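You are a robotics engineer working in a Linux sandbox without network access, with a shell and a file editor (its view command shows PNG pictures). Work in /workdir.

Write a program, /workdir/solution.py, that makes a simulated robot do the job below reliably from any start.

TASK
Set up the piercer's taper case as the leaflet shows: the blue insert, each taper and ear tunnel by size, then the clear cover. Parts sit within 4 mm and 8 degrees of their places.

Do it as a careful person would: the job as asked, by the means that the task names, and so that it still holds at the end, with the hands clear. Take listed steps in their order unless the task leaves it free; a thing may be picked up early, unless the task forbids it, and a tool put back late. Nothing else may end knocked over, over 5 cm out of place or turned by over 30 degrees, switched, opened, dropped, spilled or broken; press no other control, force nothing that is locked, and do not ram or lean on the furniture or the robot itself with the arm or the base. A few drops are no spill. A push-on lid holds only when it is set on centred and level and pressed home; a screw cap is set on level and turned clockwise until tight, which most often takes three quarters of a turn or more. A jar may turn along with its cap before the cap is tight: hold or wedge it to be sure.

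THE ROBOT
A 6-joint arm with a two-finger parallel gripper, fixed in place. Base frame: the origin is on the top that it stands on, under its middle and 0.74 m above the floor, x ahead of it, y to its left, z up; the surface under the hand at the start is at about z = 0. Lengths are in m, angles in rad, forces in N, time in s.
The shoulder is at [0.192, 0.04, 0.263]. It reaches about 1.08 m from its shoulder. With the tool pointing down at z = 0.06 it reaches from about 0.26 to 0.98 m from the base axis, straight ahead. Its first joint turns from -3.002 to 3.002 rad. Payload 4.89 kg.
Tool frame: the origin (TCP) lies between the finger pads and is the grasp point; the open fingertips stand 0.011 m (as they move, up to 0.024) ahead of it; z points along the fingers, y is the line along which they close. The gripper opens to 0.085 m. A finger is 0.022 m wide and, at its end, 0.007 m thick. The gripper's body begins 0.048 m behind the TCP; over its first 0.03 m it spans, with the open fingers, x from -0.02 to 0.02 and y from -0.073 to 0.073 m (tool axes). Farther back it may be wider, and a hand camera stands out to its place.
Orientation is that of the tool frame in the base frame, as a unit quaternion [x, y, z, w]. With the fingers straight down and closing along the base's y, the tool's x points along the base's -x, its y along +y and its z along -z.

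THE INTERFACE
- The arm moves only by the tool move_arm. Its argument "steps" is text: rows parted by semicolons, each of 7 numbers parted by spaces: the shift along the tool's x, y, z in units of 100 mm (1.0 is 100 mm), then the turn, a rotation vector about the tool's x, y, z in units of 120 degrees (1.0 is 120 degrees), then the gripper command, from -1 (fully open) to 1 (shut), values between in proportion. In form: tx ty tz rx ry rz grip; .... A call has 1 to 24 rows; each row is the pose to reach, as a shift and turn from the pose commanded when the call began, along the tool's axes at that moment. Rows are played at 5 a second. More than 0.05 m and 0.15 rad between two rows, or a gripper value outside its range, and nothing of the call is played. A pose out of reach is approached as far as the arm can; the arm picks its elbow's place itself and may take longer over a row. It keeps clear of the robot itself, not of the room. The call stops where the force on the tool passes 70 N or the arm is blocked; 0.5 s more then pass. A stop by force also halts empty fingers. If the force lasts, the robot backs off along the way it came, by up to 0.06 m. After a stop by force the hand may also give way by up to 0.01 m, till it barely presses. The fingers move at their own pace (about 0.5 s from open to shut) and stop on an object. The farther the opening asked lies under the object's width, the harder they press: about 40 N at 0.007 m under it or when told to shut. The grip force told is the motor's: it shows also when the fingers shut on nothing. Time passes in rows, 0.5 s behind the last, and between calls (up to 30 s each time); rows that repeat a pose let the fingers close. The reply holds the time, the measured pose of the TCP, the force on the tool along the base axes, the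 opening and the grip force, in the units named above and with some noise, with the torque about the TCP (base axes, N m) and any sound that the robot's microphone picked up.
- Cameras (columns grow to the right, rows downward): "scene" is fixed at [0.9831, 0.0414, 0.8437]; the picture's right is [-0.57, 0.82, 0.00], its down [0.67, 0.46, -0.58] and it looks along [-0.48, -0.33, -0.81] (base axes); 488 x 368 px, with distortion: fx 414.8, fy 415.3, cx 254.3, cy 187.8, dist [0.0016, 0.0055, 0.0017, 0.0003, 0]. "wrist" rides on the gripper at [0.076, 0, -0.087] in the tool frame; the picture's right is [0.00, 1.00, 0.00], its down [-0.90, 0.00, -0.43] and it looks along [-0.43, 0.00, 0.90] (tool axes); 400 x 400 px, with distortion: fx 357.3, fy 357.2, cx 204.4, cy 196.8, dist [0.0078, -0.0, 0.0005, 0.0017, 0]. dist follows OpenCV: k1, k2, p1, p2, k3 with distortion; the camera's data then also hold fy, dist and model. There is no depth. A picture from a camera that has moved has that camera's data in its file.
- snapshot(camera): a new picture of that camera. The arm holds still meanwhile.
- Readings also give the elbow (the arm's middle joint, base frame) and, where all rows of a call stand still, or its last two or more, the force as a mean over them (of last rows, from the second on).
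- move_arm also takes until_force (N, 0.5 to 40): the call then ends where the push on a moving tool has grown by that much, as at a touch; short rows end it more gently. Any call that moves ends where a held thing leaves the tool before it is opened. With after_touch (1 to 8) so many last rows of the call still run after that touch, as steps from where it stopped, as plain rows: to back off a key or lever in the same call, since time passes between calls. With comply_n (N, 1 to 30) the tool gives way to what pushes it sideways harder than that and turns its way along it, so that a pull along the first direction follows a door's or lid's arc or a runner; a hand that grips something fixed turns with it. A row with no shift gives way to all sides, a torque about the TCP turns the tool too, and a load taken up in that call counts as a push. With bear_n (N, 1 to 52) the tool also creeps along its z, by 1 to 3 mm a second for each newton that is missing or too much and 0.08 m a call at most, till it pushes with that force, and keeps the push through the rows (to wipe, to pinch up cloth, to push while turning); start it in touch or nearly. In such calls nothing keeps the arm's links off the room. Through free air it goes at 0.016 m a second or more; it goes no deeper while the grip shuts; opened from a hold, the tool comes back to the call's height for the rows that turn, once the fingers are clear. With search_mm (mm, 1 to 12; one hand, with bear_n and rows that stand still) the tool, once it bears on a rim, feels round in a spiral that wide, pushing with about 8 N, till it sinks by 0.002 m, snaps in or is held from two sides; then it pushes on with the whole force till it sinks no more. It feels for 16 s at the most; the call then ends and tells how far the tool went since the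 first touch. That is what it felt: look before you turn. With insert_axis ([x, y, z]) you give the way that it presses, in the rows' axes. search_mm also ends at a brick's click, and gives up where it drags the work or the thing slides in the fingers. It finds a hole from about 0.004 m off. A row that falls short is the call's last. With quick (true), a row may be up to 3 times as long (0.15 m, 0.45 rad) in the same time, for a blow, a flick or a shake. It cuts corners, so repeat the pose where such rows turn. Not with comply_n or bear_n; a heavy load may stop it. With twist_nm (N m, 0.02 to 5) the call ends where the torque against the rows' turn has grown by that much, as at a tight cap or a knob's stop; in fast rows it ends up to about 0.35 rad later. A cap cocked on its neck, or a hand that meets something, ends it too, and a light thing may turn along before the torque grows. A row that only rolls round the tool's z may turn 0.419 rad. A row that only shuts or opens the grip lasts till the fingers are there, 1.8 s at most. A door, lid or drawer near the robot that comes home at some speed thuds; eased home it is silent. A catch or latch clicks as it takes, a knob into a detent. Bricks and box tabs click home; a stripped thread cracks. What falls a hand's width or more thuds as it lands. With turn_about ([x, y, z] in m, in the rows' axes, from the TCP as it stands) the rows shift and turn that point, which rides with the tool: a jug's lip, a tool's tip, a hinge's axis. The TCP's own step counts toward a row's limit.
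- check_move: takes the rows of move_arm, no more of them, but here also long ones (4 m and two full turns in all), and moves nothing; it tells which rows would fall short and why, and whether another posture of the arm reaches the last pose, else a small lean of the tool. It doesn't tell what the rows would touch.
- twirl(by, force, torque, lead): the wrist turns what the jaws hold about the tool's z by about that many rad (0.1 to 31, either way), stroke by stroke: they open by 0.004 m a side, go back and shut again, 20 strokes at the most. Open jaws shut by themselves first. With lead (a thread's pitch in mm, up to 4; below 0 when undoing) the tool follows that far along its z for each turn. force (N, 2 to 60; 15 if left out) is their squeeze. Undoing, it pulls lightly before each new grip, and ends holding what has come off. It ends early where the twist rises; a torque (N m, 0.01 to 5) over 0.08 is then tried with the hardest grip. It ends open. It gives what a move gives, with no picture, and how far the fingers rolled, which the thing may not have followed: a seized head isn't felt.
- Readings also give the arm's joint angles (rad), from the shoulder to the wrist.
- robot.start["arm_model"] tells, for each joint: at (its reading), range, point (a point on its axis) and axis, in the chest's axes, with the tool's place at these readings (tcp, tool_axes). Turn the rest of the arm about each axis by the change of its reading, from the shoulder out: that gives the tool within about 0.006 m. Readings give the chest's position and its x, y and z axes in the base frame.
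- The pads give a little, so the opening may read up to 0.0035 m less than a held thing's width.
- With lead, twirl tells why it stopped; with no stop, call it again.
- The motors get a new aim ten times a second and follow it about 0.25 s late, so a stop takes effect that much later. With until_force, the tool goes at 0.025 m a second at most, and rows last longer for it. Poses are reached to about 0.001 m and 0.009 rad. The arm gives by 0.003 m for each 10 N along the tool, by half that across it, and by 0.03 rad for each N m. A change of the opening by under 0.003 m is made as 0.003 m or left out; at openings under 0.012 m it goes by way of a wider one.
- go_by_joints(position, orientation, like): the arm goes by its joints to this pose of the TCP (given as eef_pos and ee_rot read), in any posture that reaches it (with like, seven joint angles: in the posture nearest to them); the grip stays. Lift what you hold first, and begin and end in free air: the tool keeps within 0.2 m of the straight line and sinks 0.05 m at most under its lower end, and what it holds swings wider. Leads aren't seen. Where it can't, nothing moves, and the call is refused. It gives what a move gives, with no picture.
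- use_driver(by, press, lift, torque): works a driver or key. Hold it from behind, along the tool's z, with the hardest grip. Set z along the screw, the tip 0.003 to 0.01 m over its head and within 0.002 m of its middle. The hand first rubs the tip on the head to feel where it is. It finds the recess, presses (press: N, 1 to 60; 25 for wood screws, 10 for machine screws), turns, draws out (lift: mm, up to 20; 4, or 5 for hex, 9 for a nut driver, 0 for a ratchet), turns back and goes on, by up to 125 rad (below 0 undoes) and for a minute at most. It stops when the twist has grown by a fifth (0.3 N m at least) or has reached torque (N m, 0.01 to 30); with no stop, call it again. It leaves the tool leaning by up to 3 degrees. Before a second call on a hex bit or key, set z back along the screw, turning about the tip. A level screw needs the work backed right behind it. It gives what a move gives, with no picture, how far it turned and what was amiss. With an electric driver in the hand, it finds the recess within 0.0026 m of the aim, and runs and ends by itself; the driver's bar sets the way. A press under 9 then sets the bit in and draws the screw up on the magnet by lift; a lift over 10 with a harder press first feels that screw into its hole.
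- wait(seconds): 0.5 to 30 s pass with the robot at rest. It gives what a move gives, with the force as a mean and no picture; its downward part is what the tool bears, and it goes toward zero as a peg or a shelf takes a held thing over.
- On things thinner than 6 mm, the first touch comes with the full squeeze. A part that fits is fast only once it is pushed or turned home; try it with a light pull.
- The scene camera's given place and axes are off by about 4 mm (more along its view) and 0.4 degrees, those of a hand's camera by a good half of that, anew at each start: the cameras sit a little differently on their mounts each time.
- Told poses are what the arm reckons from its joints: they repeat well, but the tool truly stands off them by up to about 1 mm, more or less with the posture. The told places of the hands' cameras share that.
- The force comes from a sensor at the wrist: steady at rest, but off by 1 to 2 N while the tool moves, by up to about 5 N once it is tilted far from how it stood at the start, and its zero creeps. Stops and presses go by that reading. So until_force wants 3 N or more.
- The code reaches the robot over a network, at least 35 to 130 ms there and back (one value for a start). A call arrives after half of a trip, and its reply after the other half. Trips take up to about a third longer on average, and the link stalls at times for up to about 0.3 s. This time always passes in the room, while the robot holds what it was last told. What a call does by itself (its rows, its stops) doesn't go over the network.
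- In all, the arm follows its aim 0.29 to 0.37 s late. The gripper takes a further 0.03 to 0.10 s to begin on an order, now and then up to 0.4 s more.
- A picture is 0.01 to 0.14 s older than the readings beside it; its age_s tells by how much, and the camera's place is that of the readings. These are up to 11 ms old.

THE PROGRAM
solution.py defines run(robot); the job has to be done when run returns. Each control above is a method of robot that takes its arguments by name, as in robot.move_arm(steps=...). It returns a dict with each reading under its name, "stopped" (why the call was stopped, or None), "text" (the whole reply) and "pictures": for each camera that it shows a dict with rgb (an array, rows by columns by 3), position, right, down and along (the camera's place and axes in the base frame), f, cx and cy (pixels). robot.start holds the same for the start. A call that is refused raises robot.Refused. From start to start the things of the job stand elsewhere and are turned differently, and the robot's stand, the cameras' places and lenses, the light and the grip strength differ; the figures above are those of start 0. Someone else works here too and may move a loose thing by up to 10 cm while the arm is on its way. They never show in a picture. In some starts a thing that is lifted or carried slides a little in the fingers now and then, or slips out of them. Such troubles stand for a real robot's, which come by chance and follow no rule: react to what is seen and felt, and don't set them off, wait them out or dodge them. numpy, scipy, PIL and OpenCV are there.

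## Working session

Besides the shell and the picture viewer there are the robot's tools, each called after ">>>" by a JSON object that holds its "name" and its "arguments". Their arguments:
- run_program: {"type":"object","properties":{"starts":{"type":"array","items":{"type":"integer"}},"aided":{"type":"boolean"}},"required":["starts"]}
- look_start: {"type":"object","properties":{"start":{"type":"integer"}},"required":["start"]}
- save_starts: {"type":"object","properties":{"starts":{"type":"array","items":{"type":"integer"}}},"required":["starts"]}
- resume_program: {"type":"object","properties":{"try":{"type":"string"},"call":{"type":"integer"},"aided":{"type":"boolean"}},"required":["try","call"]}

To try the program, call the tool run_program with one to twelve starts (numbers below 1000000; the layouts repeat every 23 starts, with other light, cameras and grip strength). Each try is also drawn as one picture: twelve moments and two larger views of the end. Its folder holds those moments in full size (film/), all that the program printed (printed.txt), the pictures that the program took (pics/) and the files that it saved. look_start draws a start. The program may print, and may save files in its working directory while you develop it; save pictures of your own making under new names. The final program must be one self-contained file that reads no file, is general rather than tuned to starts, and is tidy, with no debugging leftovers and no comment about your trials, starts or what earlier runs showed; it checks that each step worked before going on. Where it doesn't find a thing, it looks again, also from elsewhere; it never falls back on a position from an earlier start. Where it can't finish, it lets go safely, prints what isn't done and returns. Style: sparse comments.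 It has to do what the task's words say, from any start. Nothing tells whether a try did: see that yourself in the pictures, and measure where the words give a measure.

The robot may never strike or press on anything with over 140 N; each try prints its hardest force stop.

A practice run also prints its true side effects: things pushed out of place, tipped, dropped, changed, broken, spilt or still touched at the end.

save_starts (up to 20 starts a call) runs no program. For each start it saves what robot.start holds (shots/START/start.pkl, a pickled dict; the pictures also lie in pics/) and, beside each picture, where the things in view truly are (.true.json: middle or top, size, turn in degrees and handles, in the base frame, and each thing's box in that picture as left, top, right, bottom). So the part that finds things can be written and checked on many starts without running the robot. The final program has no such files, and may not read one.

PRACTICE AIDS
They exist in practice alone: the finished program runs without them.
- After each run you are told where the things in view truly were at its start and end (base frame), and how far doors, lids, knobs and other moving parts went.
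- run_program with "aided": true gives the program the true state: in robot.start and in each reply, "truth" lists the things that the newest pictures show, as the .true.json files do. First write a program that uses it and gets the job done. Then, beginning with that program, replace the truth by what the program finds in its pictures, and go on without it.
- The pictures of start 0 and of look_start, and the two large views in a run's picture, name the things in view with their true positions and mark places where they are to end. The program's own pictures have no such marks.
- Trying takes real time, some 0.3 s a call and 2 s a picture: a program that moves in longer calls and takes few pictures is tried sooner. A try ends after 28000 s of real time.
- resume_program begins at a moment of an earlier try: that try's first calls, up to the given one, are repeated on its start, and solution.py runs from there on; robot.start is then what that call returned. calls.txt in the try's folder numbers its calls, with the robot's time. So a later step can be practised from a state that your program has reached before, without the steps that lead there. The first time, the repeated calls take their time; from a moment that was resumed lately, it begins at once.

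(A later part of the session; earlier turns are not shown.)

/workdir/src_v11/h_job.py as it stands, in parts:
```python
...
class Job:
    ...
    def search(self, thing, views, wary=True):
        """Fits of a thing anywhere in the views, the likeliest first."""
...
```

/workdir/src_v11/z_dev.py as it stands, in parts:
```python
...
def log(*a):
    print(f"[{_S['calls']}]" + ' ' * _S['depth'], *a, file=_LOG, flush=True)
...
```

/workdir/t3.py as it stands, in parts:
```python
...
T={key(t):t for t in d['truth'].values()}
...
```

>>> {"name": "run_program", "arguments": {"starts": [213,214,215,216,217,218], "aided": true}}

```text
start 213: the program ran to its end; ended at 1068 s after 574 calls; force stops 0; side effects: none; picture: runs/048_start213/film.png
truly, at the start (base frame, m): taper case middle [0.6, -0.157, 0.007], turned 180.0 degrees; taper insert middle [0.613, -0.279, 0.008], turned -164.0 degrees; taper middle [0.887, -0.202, 0.041], turned 163.0 degrees; ear tunnel middle [0.334, -0.169, 0.014], turned 121.0 degrees; taper middle [0.816, -0.241, 0.042], turned 163.0 degrees; ear tunnel middle [0.509, -0.032, 0.008], turned -129.0 degrees; taper middle [0.923, -0.274, 0.044], turned 163.0 degrees; ear tunnel middle [0.193, -0.171, 0.008], turned 60.0 degrees; taper middle [0.94, -0.219, 0.045], turned 163.0 degrees; ear tunnel middle [0.299, -0.184, 0.014], turned -142.0 degrees; taper middle [0.869, -0.257, 0.047], turned 163.0 degrees; ear tunnel middle [0.409, -0.191, 0.012], turned -4.0 degrees; taper middle [0.771, 0.019, 0.042], turned -79.0 degrees; ear tunnel middle [0.374, -0.103, 0.014], turned -62.0 degrees; case cover middle [0.278, -0.35, 0.058], turned -5.0 degrees; drip board middle [0.354, -0.133, 0.003], turned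 -180.0 degrees
truly, at the end (base frame, m): taper case middle [0.599, -0.157, 0.007], turned -180.0 degrees; taper insert middle [0.599, -0.179, 0.012], turned -180.0 degrees; taper middle [0.687, -0.179, 0.039], turned 161.0 degrees; ear tunnel middle [0.334, -0.169, 0.014], turned 121.0 degrees; taper middle [0.655, -0.179, 0.04], turned -57.0 degrees; ear tunnel middle [0.509, -0.032, 0.008], turned -129.0 degrees; taper middle [0.621, -0.179, 0.042], turned -10.0 degrees; taper middle [0.586, -0.18, 0.043], turned -102.0 degrees; taper middle [0.551, -0.179, 0.045], turned -48.0 degrees; ear tunnel middle [0.409, -0.191, 0.012], turned -4.0 degrees; taper middle [0.514, -0.18, 0.046], turned -136.0 degrees; ear tunnel middle [0.374, -0.103, 0.014], turned -62.0 degrees; case cover middle [0.278, -0.35, 0.058], turned -5.0 degrees; drip board middle [0.354, -0.133, 0.003], turned -180.0 degrees; drying rack middle [0.878, -0.23, 0.009], turned 163.0 degrees
Trying again, as the load slipped.
Trying again, as the load slipped.
Trying again, as the load slipped.
Trying again, as the load slipped.
Trying again, as the load slipped.
Trying again, as the load slipped.
Stopped: 'tapers done'.
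Not in place: 10 mm ear tunnel, 12 mm ear tunnel, 14 mm ear tunnel, 16 mm ear tunnel, 18 mm ear tunnel, 20 mm ear tunnel, cover

start 214: the program ran to its end; ended at 1174 s after 615 calls; force stops 0; side effects: none; picture: runs/048_start214/film.png
truly, at the start (base frame, m): taper case middle [0.659, -0.144, 0.007], turned -49.0 degrees; taper insert middle [0.667, -0.345, 0.008], turned 2.0 degrees; taper middle [0.915, -0.226, 0.041], turned -173.0 degrees; ear tunnel middle [0.385, -0.217, 0.014], turned 179.0 degrees; taper middle [0.867, -0.291, 0.042], turned -173.0 degrees; ear tunnel middle [0.525, -0.311, 0.008], turned 129.0 degrees; taper middle [0.978, -0.277, 0.044], turned -173.0 degrees; ear tunnel middle [0.375, -0.08, 0.008], turned 87.0 degrees; taper middle [0.971, -0.219, 0.045], turned -173.0 degrees; ear tunnel middle [0.343, -0.225, 0.014], turned 66.0 degrees; taper middle [0.922, -0.284, 0.047], turned -173.0 degrees; ear tunnel middle [0.425, -0.25, 0.012], turned 36.0 degrees; taper middle [0.881, -0.123, 0.042], turned -75.0 degrees; ear tunnel middle [0.397, -0.129, 0.011], turned 34.0 degrees; case cover middle [0.359, -0.372, 0.058], turned -165.0 degrees
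truly, at the end (base frame, m): taper case middle [0.659, -0.144, 0.007], turned -49.0 degrees; taper insert middle [0.676, -0.13, 0.012], turned -49.0 degrees; taper middle [0.62, -0.064, 0.039], turned 102.0 degrees; ear tunnel middle [0.385, -0.217, 0.014], turned 179.0 degrees; taper middle [0.64, -0.088, 0.04], turned -78.0 degrees; ear tunnel middle [0.525, -0.311, 0.008], turned 129.0 degrees; taper middle [0.662, -0.114, 0.042], turned 86.0 degrees; ear tunnel middle [0.375, -0.08, 0.008], turned 87.0 degrees; taper middle [0.685, -0.139, 0.043], turned 72.0 degrees; ear tunnel middle [0.343, -0.225, 0.014], turned 66.0 degrees; taper middle [0.709, -0.167, 0.045], turned 72.0 degrees; ear tunnel middle [0.425, -0.25, 0.012], turned 36.0 degrees; taper middle [0.732, -0.195, 0.046], turned 37.0 degrees; ear tunnel middle [0.397, -0.129, 0.011], turned 34.0 degrees; case cover middle [0.359, -0.372, 0.058], turned -165.0 degrees; drying rack middle [0.901, -0.236, 0.009], turned -173.0 degrees
Trying again, as the load slipped.
Trying again, as the load slipped.
Trying again, as the load slipped.
Trying again, as the load slipped.
Trying again, as the load slipped.
Trying again, as the load slipped.
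Stopped: 'tapers done'.
Not in place: 10 mm ear tunnel, 12 mm ear tunnel, 14 mm ear tunnel, 16 mm ear tunnel, 18 mm ear tunnel, 20 mm ear tunnel, cover

start 215: the program ran to its end; ended at 1803 s after 969 calls; force stops 0; side effects: none; picture: runs/048_start215/film.png
truly, at the start (base frame, m): taper case middle [0.664, -0.157, 0.007], turned 85.0 degrees; taper insert middle [0.7, -0.325, 0.008], turned -180.0 degrees; taper middle [0.962, -0.177, 0.041], turned 170.0 degrees; ear tunnel middle [0.46, -0.228, 0.014], turned -180.0 degrees; taper middle [0.897, -0.225, 0.042], turned 170.0 degrees; ear tunnel middle [0.536, -0.084, 0.008], turned 117.0 degrees; taper middle [1.007, -0.244, 0.044], turned 170.0 degrees; ear tunnel middle [0.363, -0.209, 0.008], turned 97.0 degrees; taper middle [1.017, -0.187, 0.045], turned 170.0 degrees; ear tunnel middle [0.348, -0.16, 0.008], turned -119.0 degrees; taper middle [0.952, -0.235, 0.047], turned 170.0 degrees; ear tunnel middle [0.514, -0.228, 0.014], turned -180.0 degrees; taper middle [0.813, -0.135, 0.042], turned -102.0 degrees; ear tunnel middle [0.487, -0.025, 0.008], turned -84.0 degrees; case cover middle [0.439, -0.393, 0.058], turned 157.0 degrees; twine reel middle [0.34, -0.56, 0.03], turned 130.0 degrees
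truly, at the end (base frame, m): taper case middle [0.663, -0.156, 0.007], turned 85.0 degrees; taper insert middle [0.642, -0.155, 0.012], turned 85.0 degrees; taper middle [0.635, -0.242, 0.039], turned -165.0 degrees; ear tunnel middle [0.46, -0.228, 0.014], turned -180.0 degrees; taper middle [0.638, -0.211, 0.04], turned -71.0 degrees; taper middle [0.641, -0.176, 0.042], turned 123.0 degrees; ear tunnel middle [0.363, -0.209, 0.008], turned 97.0 degrees; taper middle [0.643, -0.143, 0.043], turned -48.0 degrees; taper middle [0.647, -0.106, 0.045], turned 73.0 degrees; ear tunnel middle [0.514, -0.228, 0.014], turned -180.0 degrees; taper middle [0.679, -0.087, 0.024], turned -1.0 degrees; ear tunnel middle [0.487, -0.025, 0.008], turned -84.0 degrees; case cover middle [0.439, -0.393, 0.058], turned 157.0 degrees
Trying again, as the load slipped.
Trying again, as the load slipped.
Trying again, as the load slipped.
Trying again, as the load slipped.
Trying again, as the load slipped.
Trying again, as the load slipped.
Trying again, as the load slipped.
Trying again, as the load slipped.
Trying again, as the load slipped.
Trying again, as the load slipped.
Trying again, as the 20 mm taper was not found.
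Trying again, as the 20 mm taper was not found.
Stopped: the 20 mm taper could not be put in.
Not in place: 20 mm taper, 10 mm ear tunnel, 12 mm ear tunnel, 14 mm ear tunnel, 16 mm ear tunnel, 18 mm ear tunnel, 20 mm ear tunnel, cover

start 216: the program ran to its end; ended at 1445 s after 745 calls; force stops 0; side effects: none; picture: runs/048_start216/film.png
truly, at the start (base frame, m): taper case middle [0.643, -0.197, 0.007], turned 62.0 degrees; taper insert middle [0.657, -0.39, 0.008], turned -173.0 degrees; taper middle [0.889, -0.219, 0.041], turned 160.0 degrees; ear tunnel middle [0.389, -0.227, 0.014], turned 178.0 degrees; taper middle [0.816, -0.253, 0.042], turned 160.0 degrees; ear tunnel middle [0.522, -0.01, 0.008], turned -101.0 degrees; taper middle [0.921, -0.293, 0.044], turned 160.0 degrees; ear tunnel middle [0.344, -0.166, 0.014], turned -172.0 degrees; taper middle [0.942, -0.238, 0.045], turned 160.0 degrees; ear tunnel middle [0.335, -0.225, 0.014], turned 178.0 degrees; taper middle [0.869, -0.273, 0.047], turned 160.0 degrees; ear tunnel middle [0.469, -0.211, 0.014], turned 172.0 degrees; taper middle [0.886, -0.105, 0.011], turned 163.0 degrees; ear tunnel middle [0.472, -0.015, 0.008], turned 83.0 degrees; case cover middle [0.366, -0.362, 0.058], turned 168.0 degrees; drip board middle [0.39, -0.2, 0.003], turned 178.0 degrees
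truly, at the end (base frame, m): taper case middle [0.643, -0.197, 0.007], turned 62.0 degrees; taper insert middle [0.624, -0.187, 0.012], turned 62.0 degrees; taper middle [0.597, -0.237, 0.04], turned -35.0 degrees; ear tunnel middle [0.522, -0.01, 0.008], turned -101.0 degrees; taper middle [0.613, -0.207, 0.042], turned -143.0 degrees; taper middle [0.629, -0.175, 0.043], turned -145.0 degrees; taper middle [0.647, -0.143, 0.045], turned -21.0 degrees; taper middle [0.664, -0.11, 0.046], turned 74.0 degrees; ear tunnel middle [0.472, -0.015, 0.008], turned 83.0 degrees; case cover middle [0.366, -0.362, 0.058], turned 168.0 degrees; drip board middle [0.39, -0.2, 0.003], turned 178.0 degrees; drying rack middle [0.86, -0.227, 0.009], turned 158.0 degrees
Trying again, as the load slipped.
Trying again, as the load slipped.
Trying again, as the load slipped.
Trying again, as the load slipped.
Trying again, as the load slipped.
Trying again, as the load slipped.
Stopped: 'tapers done'.
Not in place: 10 mm ear tunnel, 12 mm ear tunnel, 14 mm ear tunnel, 16 mm ear tunnel, 18 mm ear tunnel, 20 mm ear tunnel, cover

start 217: the program ran to its end; ended at 1134 s after 603 calls; force stops 0; side effects: none; picture: runs/048_start217/film.png
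truly, at the start (base frame, m): taper case middle [0.637, -0.08, 0.007], turned -65.0 degrees; taper insert middle [0.568, -0.263, 0.008], turned 2.0 degrees; taper middle [0.871, -0.17, 0.041], turned 171.0 degrees; ear tunnel middle [0.348, -0.156, 0.014], turned 108.0 degrees; taper middle [0.807, -0.219, 0.042], turned 171.0 degrees; ear tunnel middle [0.46, -0.011, 0.008], turned 144.0 degrees; taper middle [0.917, -0.236, 0.044], turned 171.0 degrees; ear tunnel middle [0.332, -0.053, 0.008], turned 117.0 degrees; taper middle [0.926, -0.179, 0.045], turned 171.0 degrees; ear tunnel middle [0.306, -0.178, 0.014], turned -180.0 degrees; taper middle [0.862, -0.228, 0.047], turned 171.0 degrees; ear tunnel middle [0.414, -0.178, 0.014], turned -180.0 degrees; taper middle [0.841, -0.08, 0.042], turned 30.0 degrees; ear tunnel middle [0.391, -0.056, 0.008], turned -178.0 degrees; case cover middle [0.293, -0.284, 0.058], turned -174.0 degrees; twine reel middle [0.24, -0.51, 0.03], turned 130.0 degrees
truly, at the end (base frame, m): taper case middle [0.637, -0.08, 0.007], turned -65.0 degrees; taper insert middle [0.658, -0.071, 0.012], turned -65.0 degrees; taper middle [0.62, 0.009, 0.039], turned -140.0 degrees; ear tunnel middle [0.348, -0.156, 0.014], turned 108.0 degrees; taper middle [0.634, -0.02, 0.04], turned 100.0 degrees; ear tunnel middle [0.46, -0.011, 0.008], turned 144.0 degrees; taper middle [0.648, -0.05, 0.042], turned -134.0 degrees; ear tunnel middle [0.332, -0.053, 0.008], turned 117.0 degrees; taper middle [0.663, -0.082, 0.043], turned 104.0 degrees; ear tunnel middle [0.306, -0.178, 0.014], turned -180.0 degrees; taper middle [0.678, -0.116, 0.045], turned 120.0 degrees; ear tunnel middle [0.414, -0.178, 0.014], turned -180.0 degrees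; taper middle [0.694, -0.148, 0.046], turned 127.0 degrees; ear tunnel middle [0.391, -0.056, 0.008], turned -178.0 degrees; case cover middle [0.293, -0.284, 0.058], turned -174.0 degrees; drying rack middle [0.866, -0.199, 0.009], turned 171.0 degrees
Trying again, as the load slipped.
Trying again, as the load slipped.
Trying again, as the load slipped.
Trying again, as the load slipped.
Trying again, as the load slipped.
Trying again, as the load slipped.
Stopped: 'tapers done'.
Not in place: 10 mm ear tunnel, 12 mm ear tunnel, 14 mm ear tunnel, 16 mm ear tunnel, 18 mm ear tunnel, 20 mm ear tunnel, cover

start 218: the program ran to its end; ended at 1462 s after 752 calls; force stops 0; side effects: none; picture: runs/048_start218/film.png
truly, at the start (base frame, m): taper case middle [0.604, -0.104, 0.007], turned -75.0 degrees; taper insert middle [0.665, -0.357, 0.008], turned -163.0 degrees; taper middle [0.907, -0.219, 0.041], turned -154.0 degrees; ear tunnel middle [0.41, -0.228, 0.014], turned 180.0 degrees; taper middle [0.882, -0.295, 0.042], turned -154.0 degrees; ear tunnel middle [0.464, -0.174, 0.014], turned 180.0 degrees; taper middle [0.983, -0.247, 0.044], turned -154.0 degrees; ear tunnel middle [0.318, -0.059, 0.008], turned 77.0 degrees; taper middle [0.958, -0.195, 0.045], turned -154.0 degrees; ear tunnel middle [0.298, -0.185, 0.008], turned 36.0 degrees; taper middle [0.933, -0.271, 0.047], turned -154.0 degrees; ear tunnel middle [0.464, -0.228, 0.014], turned 180.0 degrees; taper middle [0.76, -0.207, 0.042], turned 82.0 degrees; ear tunnel middle [0.392, -0.107, 0.008], turned -122.0 degrees; case cover middle [0.369, -0.336, 0.058], turned -174.0 degrees
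truly, at the end (base frame, m): taper case middle [0.605, -0.103, 0.007], turned -74.0 degrees; taper insert middle [0.627, -0.098, 0.012], turned -75.0 degrees; taper middle [0.603, -0.013, 0.039], turned 78.0 degrees; ear tunnel middle [0.41, -0.228, 0.014], turned 180.0 degrees; taper middle [0.612, -0.043, 0.04], turned -165.0 degrees; ear tunnel middle [0.464, -0.174, 0.014], turned 180.0 degrees; taper middle [0.621, -0.076, 0.042], turned -151.0 degrees; ear tunnel middle [0.318, -0.059, 0.008], turned 77.0 degrees; taper middle [0.629, -0.111, 0.043], turned -86.0 degrees; ear tunnel middle [0.298, -0.185, 0.008], turned 36.0 degrees; taper middle [0.639, -0.144, 0.045], turned 125.0 degrees; ear tunnel middle [0.464, -0.228, 0.014], turned 180.0 degrees; taper middle [0.649, -0.182, 0.046], turned 164.0 degrees; ear tunnel middle [0.392, -0.107, 0.008], turned -122.0 degrees; case cover middle [0.369, -0.336, 0.058], turned -174.0 degrees; drip board middle [0.41, -0.201, 0.003], turned 180.0 degrees
Trying again, as the load slipped.
Trying again, as the load slipped.
Trying again, as the load slipped.
Trying again, as the load slipped.
Trying again, as the load slipped.
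Trying again, as the load slipped.
Stopped: 'tapers done'.
Not in place: 10 mm ear tunnel, 12 mm ear tunnel, 14 mm ear tunnel, 16 mm ear tunnel, 18 mm ear tunnel, 20 mm ear tunnel, cover
```

```bash
cd /workdir; cat > inj.py <<'E'
import sys,glob,re
for d in sorted(glob.glob(f'/workdir/runs/{sys.argv[1]}_*')):
    out=[];w=None
    for l in open(d+'/log.txt'):
        if 'INJECT' in l: out.append(re.search(r'INJECT (\d+)',l).group(1)+'@'+re.search(r'far (\d+)',l).group(1)+':'); w=1
        elif w and 'TROUBLE' in l: out[-1]+=' T('+re.search(r': (.*?) w ',l).group(1)[-7:]+' '+re.search(r' w (\S+)',l).group(1)+')'
        elif w and re.search('located .*taper',l): out[-1]+=' '+l.split()[-1]
        elif w and re.search('seated .*taper True',l): w=0
    print(d[-3:],*out,sep='\n   ')
E
python3 inj.py 048 | sed 's/T(slipped/(/g'; python3 inj.py 047 | sed 's/T(slipped/(/g' | tr '\n' '|' | sed 's/  */ /g'
```

```text
213
   10@74: ( 0.0) 80 0
   12@92: ( 0.0) 0
   14@96: ( 0.0) 0
   16@334: ( 12.0) 0
   18@134: ( 0.0) 0
   20@192: ( 13.1) 0
214
   10@195: ( 0.0) 0
   12@203: ( 0.0) 74 0
   14@354: ( 5.1) 0
   16@295: ( 10.9) 0
   18@238: ( 12.8) 0
   20@138: ( 13.4) 0
215
   10@225: ( 6.4) 0
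   12@233: ( 0.0) 90 0
   14@356: ( 0.0) 0
   16@197: ( 0.0) 0
   18@96: ( 0.0) 99 0
   20@88: ( 0.0) T(t found 85.2) 0
216
   10@311: ( 7.3) 0
   12@85: ( 8.4) 0
   14@126: ( 9.1) 0
   16@72: ( 0.0) 74 0
   18@245: ( 13.3) 0
   20@99: ( 13.3) 0
217
   10@76: ( 0.0) 90 0
   12@238: ( 8.7) 0
   14@85: ( 8.7) 0
   16@254: ( 12.0) 0
   18@141: ( 0.0) 0
   20@81: ( 13.2) 0
218
   10@103: ( 0.0) 90 90 90 0
   12@158: ( 0.0) 0
   14@119: ( 8.0) 0
   16@202: ( 0.0) 90 0
   18@91: ( 11.6) 0
   20@101: ( 13.6) 0
207| 10@96: ( 7.2) 0| 12@182: ( 0.0) 12| 14@138: ( 0.0) 0| 16@123: ( 0.0) 0| 18@332: ( 13.1) 0| 20@43: ( 0.0) T(t found 84.8) T(t found 84.8)|208| 10@100: ( 0.0) 104 0| 12@146: ( 0.0) 82 0| 14@295: ( 10.0) 0| 20@134: ( 0.0) 99 T(t found 85.2) 15| 16@209: ( 0.0) 90 0|209| 10@52: ( 0.0) 0| 12@137: ( 0.0) 90 0| 14@87: ( 0.0) 0| 16@186: ( 0.0) 0| 18@252: ( 0.0) 0| 20@90: ( 13.3) 0|210| 10@269: ( 0.0) 100 0| 12@107: ( 0.0) 90 0| 14@79: ( 8.4) 90 0| 16@107: ( 0.0) 90 90 0| 18@212: ( 0.0) 90 0| 20@61: ( 0.0) 99 ( 21.7) 0|211| 10@233: ( 6.5) 0| 12@156: ( 0.0) 90 90 0| 14@98: ( 0.0) T(t found 85.3) 0| 16@136: ( 11.2) ( 6.5) 0| 18@245: ( 0.0) 90 0| 20@223: ( 0.0) T(t found 85.3) 105 ( 0.0) 98 T(t found 84.8) 90 0|212| 10@76: ( 0.0) 90 0| 12@133: ( 7.2) 90 0| 14@94: ( 0.0) 0| 16@97: ( 0.0) 0| 18@72: ( 0.0) 78 0| 20@157: ( 13.0) 90 0|
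```

```bash
cd /workdir && ls && cat build.sh && wc -l src/*.py
```

```text
base0.py
body.py
build.sh
cache
cal0.npy
caseavg.npy
dev.py
drops.py
ds.py
ed.py
geo0.py
geo1.py
geo2.py
holds.pkl
inj.py
m.png
m1.png
m2.png
mkresume.py
mont.py
mont2.py
o1.txt
o2.txt
pics
pk.py
pts.pkl
rect.py
rep.py
runs
shots
show.py
slides.py
solution.py
src
src_v0
src_v1
src_v10
src_v11
src_v2
src_v3
src_v4
src_v5
src_v6
src_v7
src_v8
src_v9
start0
t1.py
t10.py
t11.py
t12.py
t13.py
t14.py
t15.py
t16.py
t17.py
t18.py
t19.py
t19b.py
t2.py
t20.py
t21.py
t22.py
t23.py
t24.py
t25.py
t26.py
t27.py
t3.py
t30.py
t31.py
t32.py
t33.pkl
t33.py
t34.py
t35.py
t36.py
t37.py
t38.py
t39.py
t4.py
t40.py
t41.py
t42.py
t43.py
t44.py
t45.py
t46.py
t47.py
t48.py
t49.py
t5.py
t50.py
t51.py
t52.py
t53.py
t54.py
t55.py
t6.py
t7.py
t8.py
t9.py
tab.py
v
x_drop.py
#!/bin/sh
cd /workdir
if [ "$1" = final ]; then cat src/[a-h]_*.py > solution.py; else cat src/[a-h]_*.py src/z_dev.py > solution.py; fi
python3 -c "import ast;ast.parse(open('solution.py').read())" && wc -l solution.py
   83 src/a_head.py
  165 src/b_arm.py
  124 src/c_view.py
  278 src/d_shape.py
    6 src/dev_log.py
  119 src/e_fit.py
  107 src/f_find.py
  210 src/g_plan.py
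  559 src/h_job.py
   46 src/x_collect.py
   54 src/x_phys.py
   96 src/z_dev.py
 1847 total
```

```bash
cd /workdir && cat src/a_head.py src/b_*.py src/c_*.py
```

```text
"""Sets up the taper case: the insert, six tapers, six ear tunnels, then the cover."""
import copy
from collections import namedtuple
from itertools import islice

import cv2
import numpy as np
from scipy.ndimage import maximum_filter1d
from scipy.spatial import KDTree
from scipy.spatial.transform import Rotation

MM = 1e-3
UP = np.array([0.0, 0.0, 1.0])


class Trouble(Exception):
    """A step did not work."""


class Lost(Trouble):
    """A thing is nowhere to be seen."""


def rot(vector):
    return cv2.Rodrigues(np.asarray(vector, float))[0]


def rotvec(matrix):
    return Rotation.from_matrix(matrix).as_rotvec()


def spin(yaw):
    return rot([0.0, 0.0, yaw])


def unit(v):
    return v / (np.linalg.norm(v, axis=-1, keepdims=True) + 1e-12)


def wrap(angle):
    return (angle + np.pi) % (2 * np.pi) - np.pi


def heading(v):
    return np.arctan2(v[1], v[0])


def grid(*axes):
    return np.stack(np.meshgrid(*axes, indexing="ij"), -1).reshape(-1, len(axes))


class Frame(namedtuple("Frame", "p R")):
    def __call__(self, points):
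        return np.asarray(points) @ self.R.T + self.p

    def __matmul__(self, other):
        return Frame(self(other.p), self.R @ other.R)

    def inv(self):
        back = np.linalg.inv(self.R)  # the transpose would let rounding errors grow from one product to the next
        return Frame(-back @ self.p, back)

    def moved(self, shift, turn=(0.0, 0.0, 0.0)):
        return Frame(self.p + shift, rot(turn) @ self.R)


class Pose(namedtuple("Pose", "p yaw lean")):
    """A tool pose with level jaws. The fingers point away from the camera's side along yaw,
    lean tips them that way, and yaw is not wrapped: it tells how far the wrist is wound."""

    @property
    def frame(self):
        return Frame(self.p, spin(self.yaw) @ rot([0.0, np.pi - self.lean, 0.0]))

    def shifted(self, shift):
        return self._replace(p=self.p + shift)

    def raised(self, z):
        return self._replace(p=np.r_[self.p[:2], max(z, self.p[2])])

    def toward(self, other, share):
        return Pose(*(a + share * (b - a) for a, b in zip(self, other)))


# ---------------------------------------------------------------- the arm

FULL_OPENING = 0.085
GIVE = 0.37 * MM  # how far the tool falls short of its aim for each newton


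def fingertip(opening):
    """How far the fingertips stand ahead of the TCP."""
    return np.sqrt(0.0572 ** 2 - (opening / 2 - 0.0058) ** 2) - 0.0332


def hand_boxes(opening):
    """The hand as boxes (low corner, high corner) in the tool frame; the pads come first."""
    y, tip = opening / 2 / MM, fingertip(opening) / MM
    knuckle = 59 + 14 * opening / FULL_OPENING
    finger = [(11, y, y + 7.5, tip - 38, tip), (8, y + 7, y + 15, tip - 38, tip - 13),
              (13, y + 3, y + 22, tip - 46, tip - 36), (20, y + 1, y + 31, tip - 60, tip - 44),
              (20, min(y, 12), (y + 31 + knuckle) / 2, -52, tip - 56), (20, 0, knuckle, -95, -48)]
    boxes = [((-x, min(s * a, s * b), top), (x, max(s * a, s * b), end))
             for x, a, b, top, end in finger for s in (1, -1)]
    boxes += [((-40, -42, -190), (40, 42, -78)), ((40, -24, -135), (105, 24, -76))]
    return np.array(boxes) * MM


def between(path, stride, turn):
    poses = []
    for a, b in zip(path, path[1:]):
        n = max(np.linalg.norm(b.p - a.p) / stride, np.hypot(b.yaw - a.yaw, b.lean - a.lean) / turn)
        n = max(1, int(np.ceil(n)))
        poses += [a.toward(b, k / n) for k in range(1, n + 1)]
    return poses


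class Kinematics:
    # The first three joints keep the arm off the robot's body within these ranges.
    CLEAR_RANGES = ((-1.8, 1.8), (-0.55, 1.9), (0.3, 2.73))

    def __init__(self, start):
        model = start["arm_model"]
        self.joints = [i for i, axis in enumerate(model["axis"]) if np.any(axis)]
        chest = Frame(np.array(start["chest position"]), np.array(start["chest axes"]).T)
        self.at = np.array(model["at"])[self.joints]
        self.axes = unit(np.array(model["axis"])[self.joints] @ chest.R.T)
        self.points = chest(np.array(model["point"])[self.joints])
        self.tool = chest @ Frame(np.array(model["tcp"]), np.array(model["tool_axes"]).T)
        self.limits = np.array(model["range"])[self.joints] + [0.04, -0.04]
        self.limits[:3] = self.CLEAR_RANGES
        self.seed = self.at + 0.0
        self.seed[1:5] = [0.5, 1.9, 2.4, np.pi / 2]

    def forward(self, q):
        R, t = np.tile(np.eye(3), (len(q), 1, 1)), np.zeros((len(q), 3))
        points, axes = [], []
        for axis, point, angle in zip(self.axes, self.points, (q - self.at).T):
            points.append(R @ point + t)
            axes.append(R @ axis)
            R = R @ Rotation.from_rotvec(np.outer(angle, axis)).as_matrix()
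            t = points[-1] - R @ point
        return R @ self.tool.p + t, R @ self.tool.R, np.stack(points, 1), np.stack(axes, 1)

    def solve(self, poses):
        """For each pose: whether it is in reach, and where the joints are there."""
        p = np.array([pose.p for pose in poses])
        R = np.array([pose.frame.R for pose in poses])
        wrist = p - 0.24 * R[:, :, 2]
        q = np.tile(self.seed, (len(p), 1))
        q[:, 0] = heading(wrist.T) - np.arcsin(0.13 / np.maximum(np.hypot(*wrist.T[:2]), 0.15))
        q[:, 5] = q[:, 0] - [pose.yaw for pose in poses]
        for _ in range(14):
            tcp, axes_now, points, axes = self.forward(q)
            error = np.c_[p - tcp, 0.3 * rotvec(R @ axes_now.transpose(0, 2, 1))]
            J = np.concatenate([np.cross(axes, tcp[:, None] - points), 0.3 * axes], 2)
            step = np.linalg.solve(J @ J.transpose(0, 2, 1) + 1e-4 * np.eye(6), J @ error[..., None])[..., 0]
            q += step / np.maximum(1.0, np.abs(step).max(1, keepdims=True) / 0.5)
        ok = (np.linalg.norm(error, axis=1) < MM) & (np.abs(np.sin(q[:, 4])) > 0.3)
        return ok & np.all((q > self.limits[:, 0]) & (q < self.limits[:, 1]), 1), points


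class Arm:
    def __init__(self, robot):
        self.robot = robot
        self.kinematics = Kinematics(robot.start)
        self.opening, self.hold, self.slipped = robot.start["width"], 0.0, False
        self.read(robot.start)

    def read(self, reading):
        self.reading, self.width = reading, reading["width"]
        self.tool = Frame(np.array(reading["eef_pos"]), Rotation.from_quat(reading["ee_rot"]).as_matrix())

    @property
    def pose(self):
        p, R = self.tool
        joints = self.reading["joint angles"]
        wound = joints[0] - joints[-1]
        yaw = wound + wrap(heading(R[:, 1]) - np.pi / 2 - wound)
        return Pose(p, yaw, np.arctan2(R[:, 2] @ spin(yaw)[:, 0], -R[2, 2]))

    def play(self, frames, **options):
        """Plays up to 24 rows; gives why they were not all reached, or None."""
        grip = np.clip(1 - 2 * self.opening / FULL_OPENING, -1, 1)
        rows = [self.tool.inv() @ frame for frame in frames]
        rows = [np.r_[row.p * 10, rotvec(row.R) / np.radians(120), grip] for row in rows]
        try:
            self.read(self.robot.move_arm(steps=";".join(" ".join(f"{v:.6f}" for v in row) for row in rows), **options))
        except self.robot.Refused as refusal:
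            raise Trouble(f"a move was refused ({refusal})") from refusal
        if self.width < self.hold - 1.2 * MM or "left the tool" in (self.reading["stopped"] or ""):
            self.hold, self.slipped = self.width, True
            raise Trouble("the load slipped")
        return self.reading["stopped"] or ("out of reach" if "out of reach" in self.reading["text"] else None)

    def glide(self, frame, **options):
        """A short move to any frame."""
        shift, turn = frame.p - self.tool.p, rotvec(frame.R @ self.tool.R.T)
        return self.play([self.tool.moved(share * shift, share * turn) for share in (0.25, 0.5, 0.75, 1, 1)], **options)

    def level_jaws(self):
        if abs(self.tool.R[2, 1]) > 0.04:
            self.glide(self.pose.frame.moved(3 * MM * UP))

    def move(self, *path):
        """Follows a path and lingers at its bends; with a load slowly and in short calls, which check the hold."""
        self.level_jaws()
        stride, count = (0.008, 4) if self.hold else (0.044, 23)
        rows = [pose.frame for pose in between([self.pose, *path], stride, 0.135)]
        bends = np.linalg.norm(np.diff([row.p for row in [self.tool, *rows]], 2, axis=0), axis=1) > 0.7 * stride
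        rows = [row for row, bend in zip(rows, [*bends, False]) for _ in range(1 + bend)]
        for i in range(0, len(rows), count):
            batch = rows[i:i + count]
            why = self.play(batch + batch[-1:])
            if why:
                raise Trouble(f"the move ended early ({why.split(';')[0]})")

    def feel(self, pose, force, stride=0.002):
        """Goes toward a pose till it touches something; gives how far short of it that was."""
        self.level_jaws()
        stride = max(stride, np.linalg.norm(pose.p - self.tool.p) / 22)
        rows = [row.frame for row in between([self.pose, pose], stride, 0.135)]
        self.play(rows + rows[-1:], until_force=force)
        return np.linalg.norm(pose.p - self.tool.p)

    def approach(self, pose, slack=2.5 * MM):
        if self.feel(pose, 6, 0.004) > slack:
            raise Trouble("something is in the way")

    def press(self, pose, force):
        """Pushes down toward a pose and eases off again; gives how far above it the push ended."""
        aim = pose.p[2] - force * GIVE
        push = [self.tool.moved(z * UP) for z in np.linspace(0, aim - self.tool.p[2], 20)]
        stopped = self.play(push + 3 * push[-1:])
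        height = self.tool.p[2]
        if not stopped:
            self.glide(self.tool.moved((height - aim) * UP))
        return height - pose.p[2]

    def set_opening(self, opening):
        self.opening, self.hold, self.slipped = opening, 0.0, False
        self.play([self.tool] * 3)

    def grip(self):
        self.set_opening(0.0)
        self.hold = self.width


# ---------------------------------------------------------------- pictures

Tint = namedtuple("Tint", "hue strength pure")
CELL = 0.002
CHART_CORNER, CHART_SIZE = np.array([-0.1, -0.7]), (650, 520)
CHART_PLACES = CHART_CORNER + CELL * np.dstack(np.meshgrid(*map(np.arange, CHART_SIZE)))


def blur(image, sigma):
    return cv2.GaussianBlur(image, (0, 0), sigma)


def corners(low, high):
    return grid(*zip(low, high))


class Optics:
    """The hand camera's true seat and its colour cast."""

    def __init__(self, picture, tool):
        self.mount = Frame(camera_axes(picture).T @ (picture["position"] - tool.p), np.eye(3))
        self.casts = []

    @property
    def cast(self):
        return np.median(self.casts[:12], 0)


def camera_axes(picture):
    return Rotation.from_matrix(np.stack([picture[k] for k in ("right", "down", "along")], 1)).as_matrix()


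class View:
    def __init__(self, picture, tool, width, optics):
        self.rgb, self.tool, self.optics = picture["rgb"], tool, optics
        self.seat = Frame(tool.p, camera_axes(picture))
        self.f = picture["f"]
        self.scale = np.array([self.f, picture.get("fy", self.f)])
        self.centre = np.array([picture["cx"], picture["cy"]])
        self.dist = picture.get("dist", np.zeros(5))
        self.clear = np.pad(np.ones(np.subtract(self.rgb.shape[:2], 6), np.uint8), 3)
        self.hide([tool(corners(*box)) for box in hand_boxes(width)[:-2]], 22 if width > 0.08 else 1)
        colours = self.rgb[self.clear > 0][::7] + np.float32(1)
        self.level = np.median(colours)
        optics.casts.append(np.median(colours / colours.mean(1, keepdims=True), 0))
        self.layers = {}

    @property
    def camera(self):
        return self.seat @ self.optics.mount

    def project(self, points):
        local = self.camera.inv()(points)
        x, y = np.moveaxis(local[..., :2] / np.maximum(local[..., 2:], 0.01), -1, 0).clip(-2, 2)
        k1, k2, p1, p2, _ = self.dist
        r2 = x * x + y * y
        k = 1 + k1 * r2 + k2 * r2 * r2 + 2 * (p1 * y + p2 * x)
        return np.stack([x * k + p2 * r2, y * k + p1 * r2], -1) * self.scale + self.centre

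    def hide(self, hulls, margin):
        for hull in hulls:
            outline = cv2.convexHull(np.round(self.project(hull)).astype(np.int32))
            cv2.fillConvexPoly(self.clear, outline, 0)
            cv2.polylines(self.clear, [outline], True, 0, 2 * margin)

    def without(self, hulls):
        view = copy.copy(self)
        view.clear = self.clear.copy()
        view.hide(hulls, 3)
        return view

    def shows(self, pixels):
        u, v = np.moveaxis(np.round(pixels).astype(int), -1, 0)
        return self.clear[v.clip(0, len(self.clear) - 1), u.clip(0, self.clear.shape[1] - 1)] > 0

    def layer(self, tint):
        """Per pixel: how much of the tint it has, then the logarithms of red, green and blue."""
        if tint not in self.layers:
            image = blur(self.rgb / (self.optics.cast * self.level).astype(np.float32), 0.6)
            r, g, b = cv2.split(image)
            chroma = (r - (g + b) / 2 + 0.866j * (g - b)) * np.exp(-1j * np.radians(tint.hue))
            if tint.pure:
                amount = np.maximum(chroma.real - 1.5 * np.abs(chroma.imag), 0)
            else:
                amount = blur(chroma.real * g / (g * g + 0.2), 0.7)
            self.layers = {tint: np.dstack([amount / tint.strength, np.log(image + 0.08)]).astype(np.float32)}
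        return self.layers[tint]

    def darkness(self, size):
        """How much darker each pixel is than the ground round it."""
        brightness = self.layer(WARM)[..., 1:].max(2)
        return cv2.morphologyEx(brightness, cv2.MORPH_BLACKHAT, np.ones((size, size), np.uint8))


def chart(views, paint, heights):
    """Lays paint(view) on level planes; gives the mean over the views, at the height where it is least."""
    images = [np.dstack([paint(view) * view.clear, view.clear]).astype(np.float32) for view in views]
    means = []
    for z in heights:
        total = 0
        for view, image in zip(views, images):
            world = view.camera.inv()
            lens = np.r_[np.c_[np.diag(view.scale), view.centre], [[0, 0, 1]]]
            plane = np.c_[world.R[:, :2] * CELL, world(np.r_[CHART_CORNER, z])]
            total = total + cv2.warpPerspective(image, lens @ plane, CHART_SIZE,
                                                flags=cv2.INTER_LINEAR | cv2.WARP_INVERSE_MAP)
        means.append(total[..., 0] / (total[..., 1] + 0.05))
    return np.min(means, 0)


def peaks(score, count, apart):
    """The best cells of a chart."""
    score = score.copy()
    for _ in range(count):
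        cell = cv2.minMaxLoc(score)[3]
        yield cell[::-1]
        cv2.circle(score, cell, int(apart / CELL), -1e3, -1)


WARM = Tint(45, 0.05, False)
TEAL = Tint(165, 0.03, False)
COLOURS = [Tint(hue, 0.4, True) for hue in (274, 213, 144, 43, 337)] + [WARM]
```

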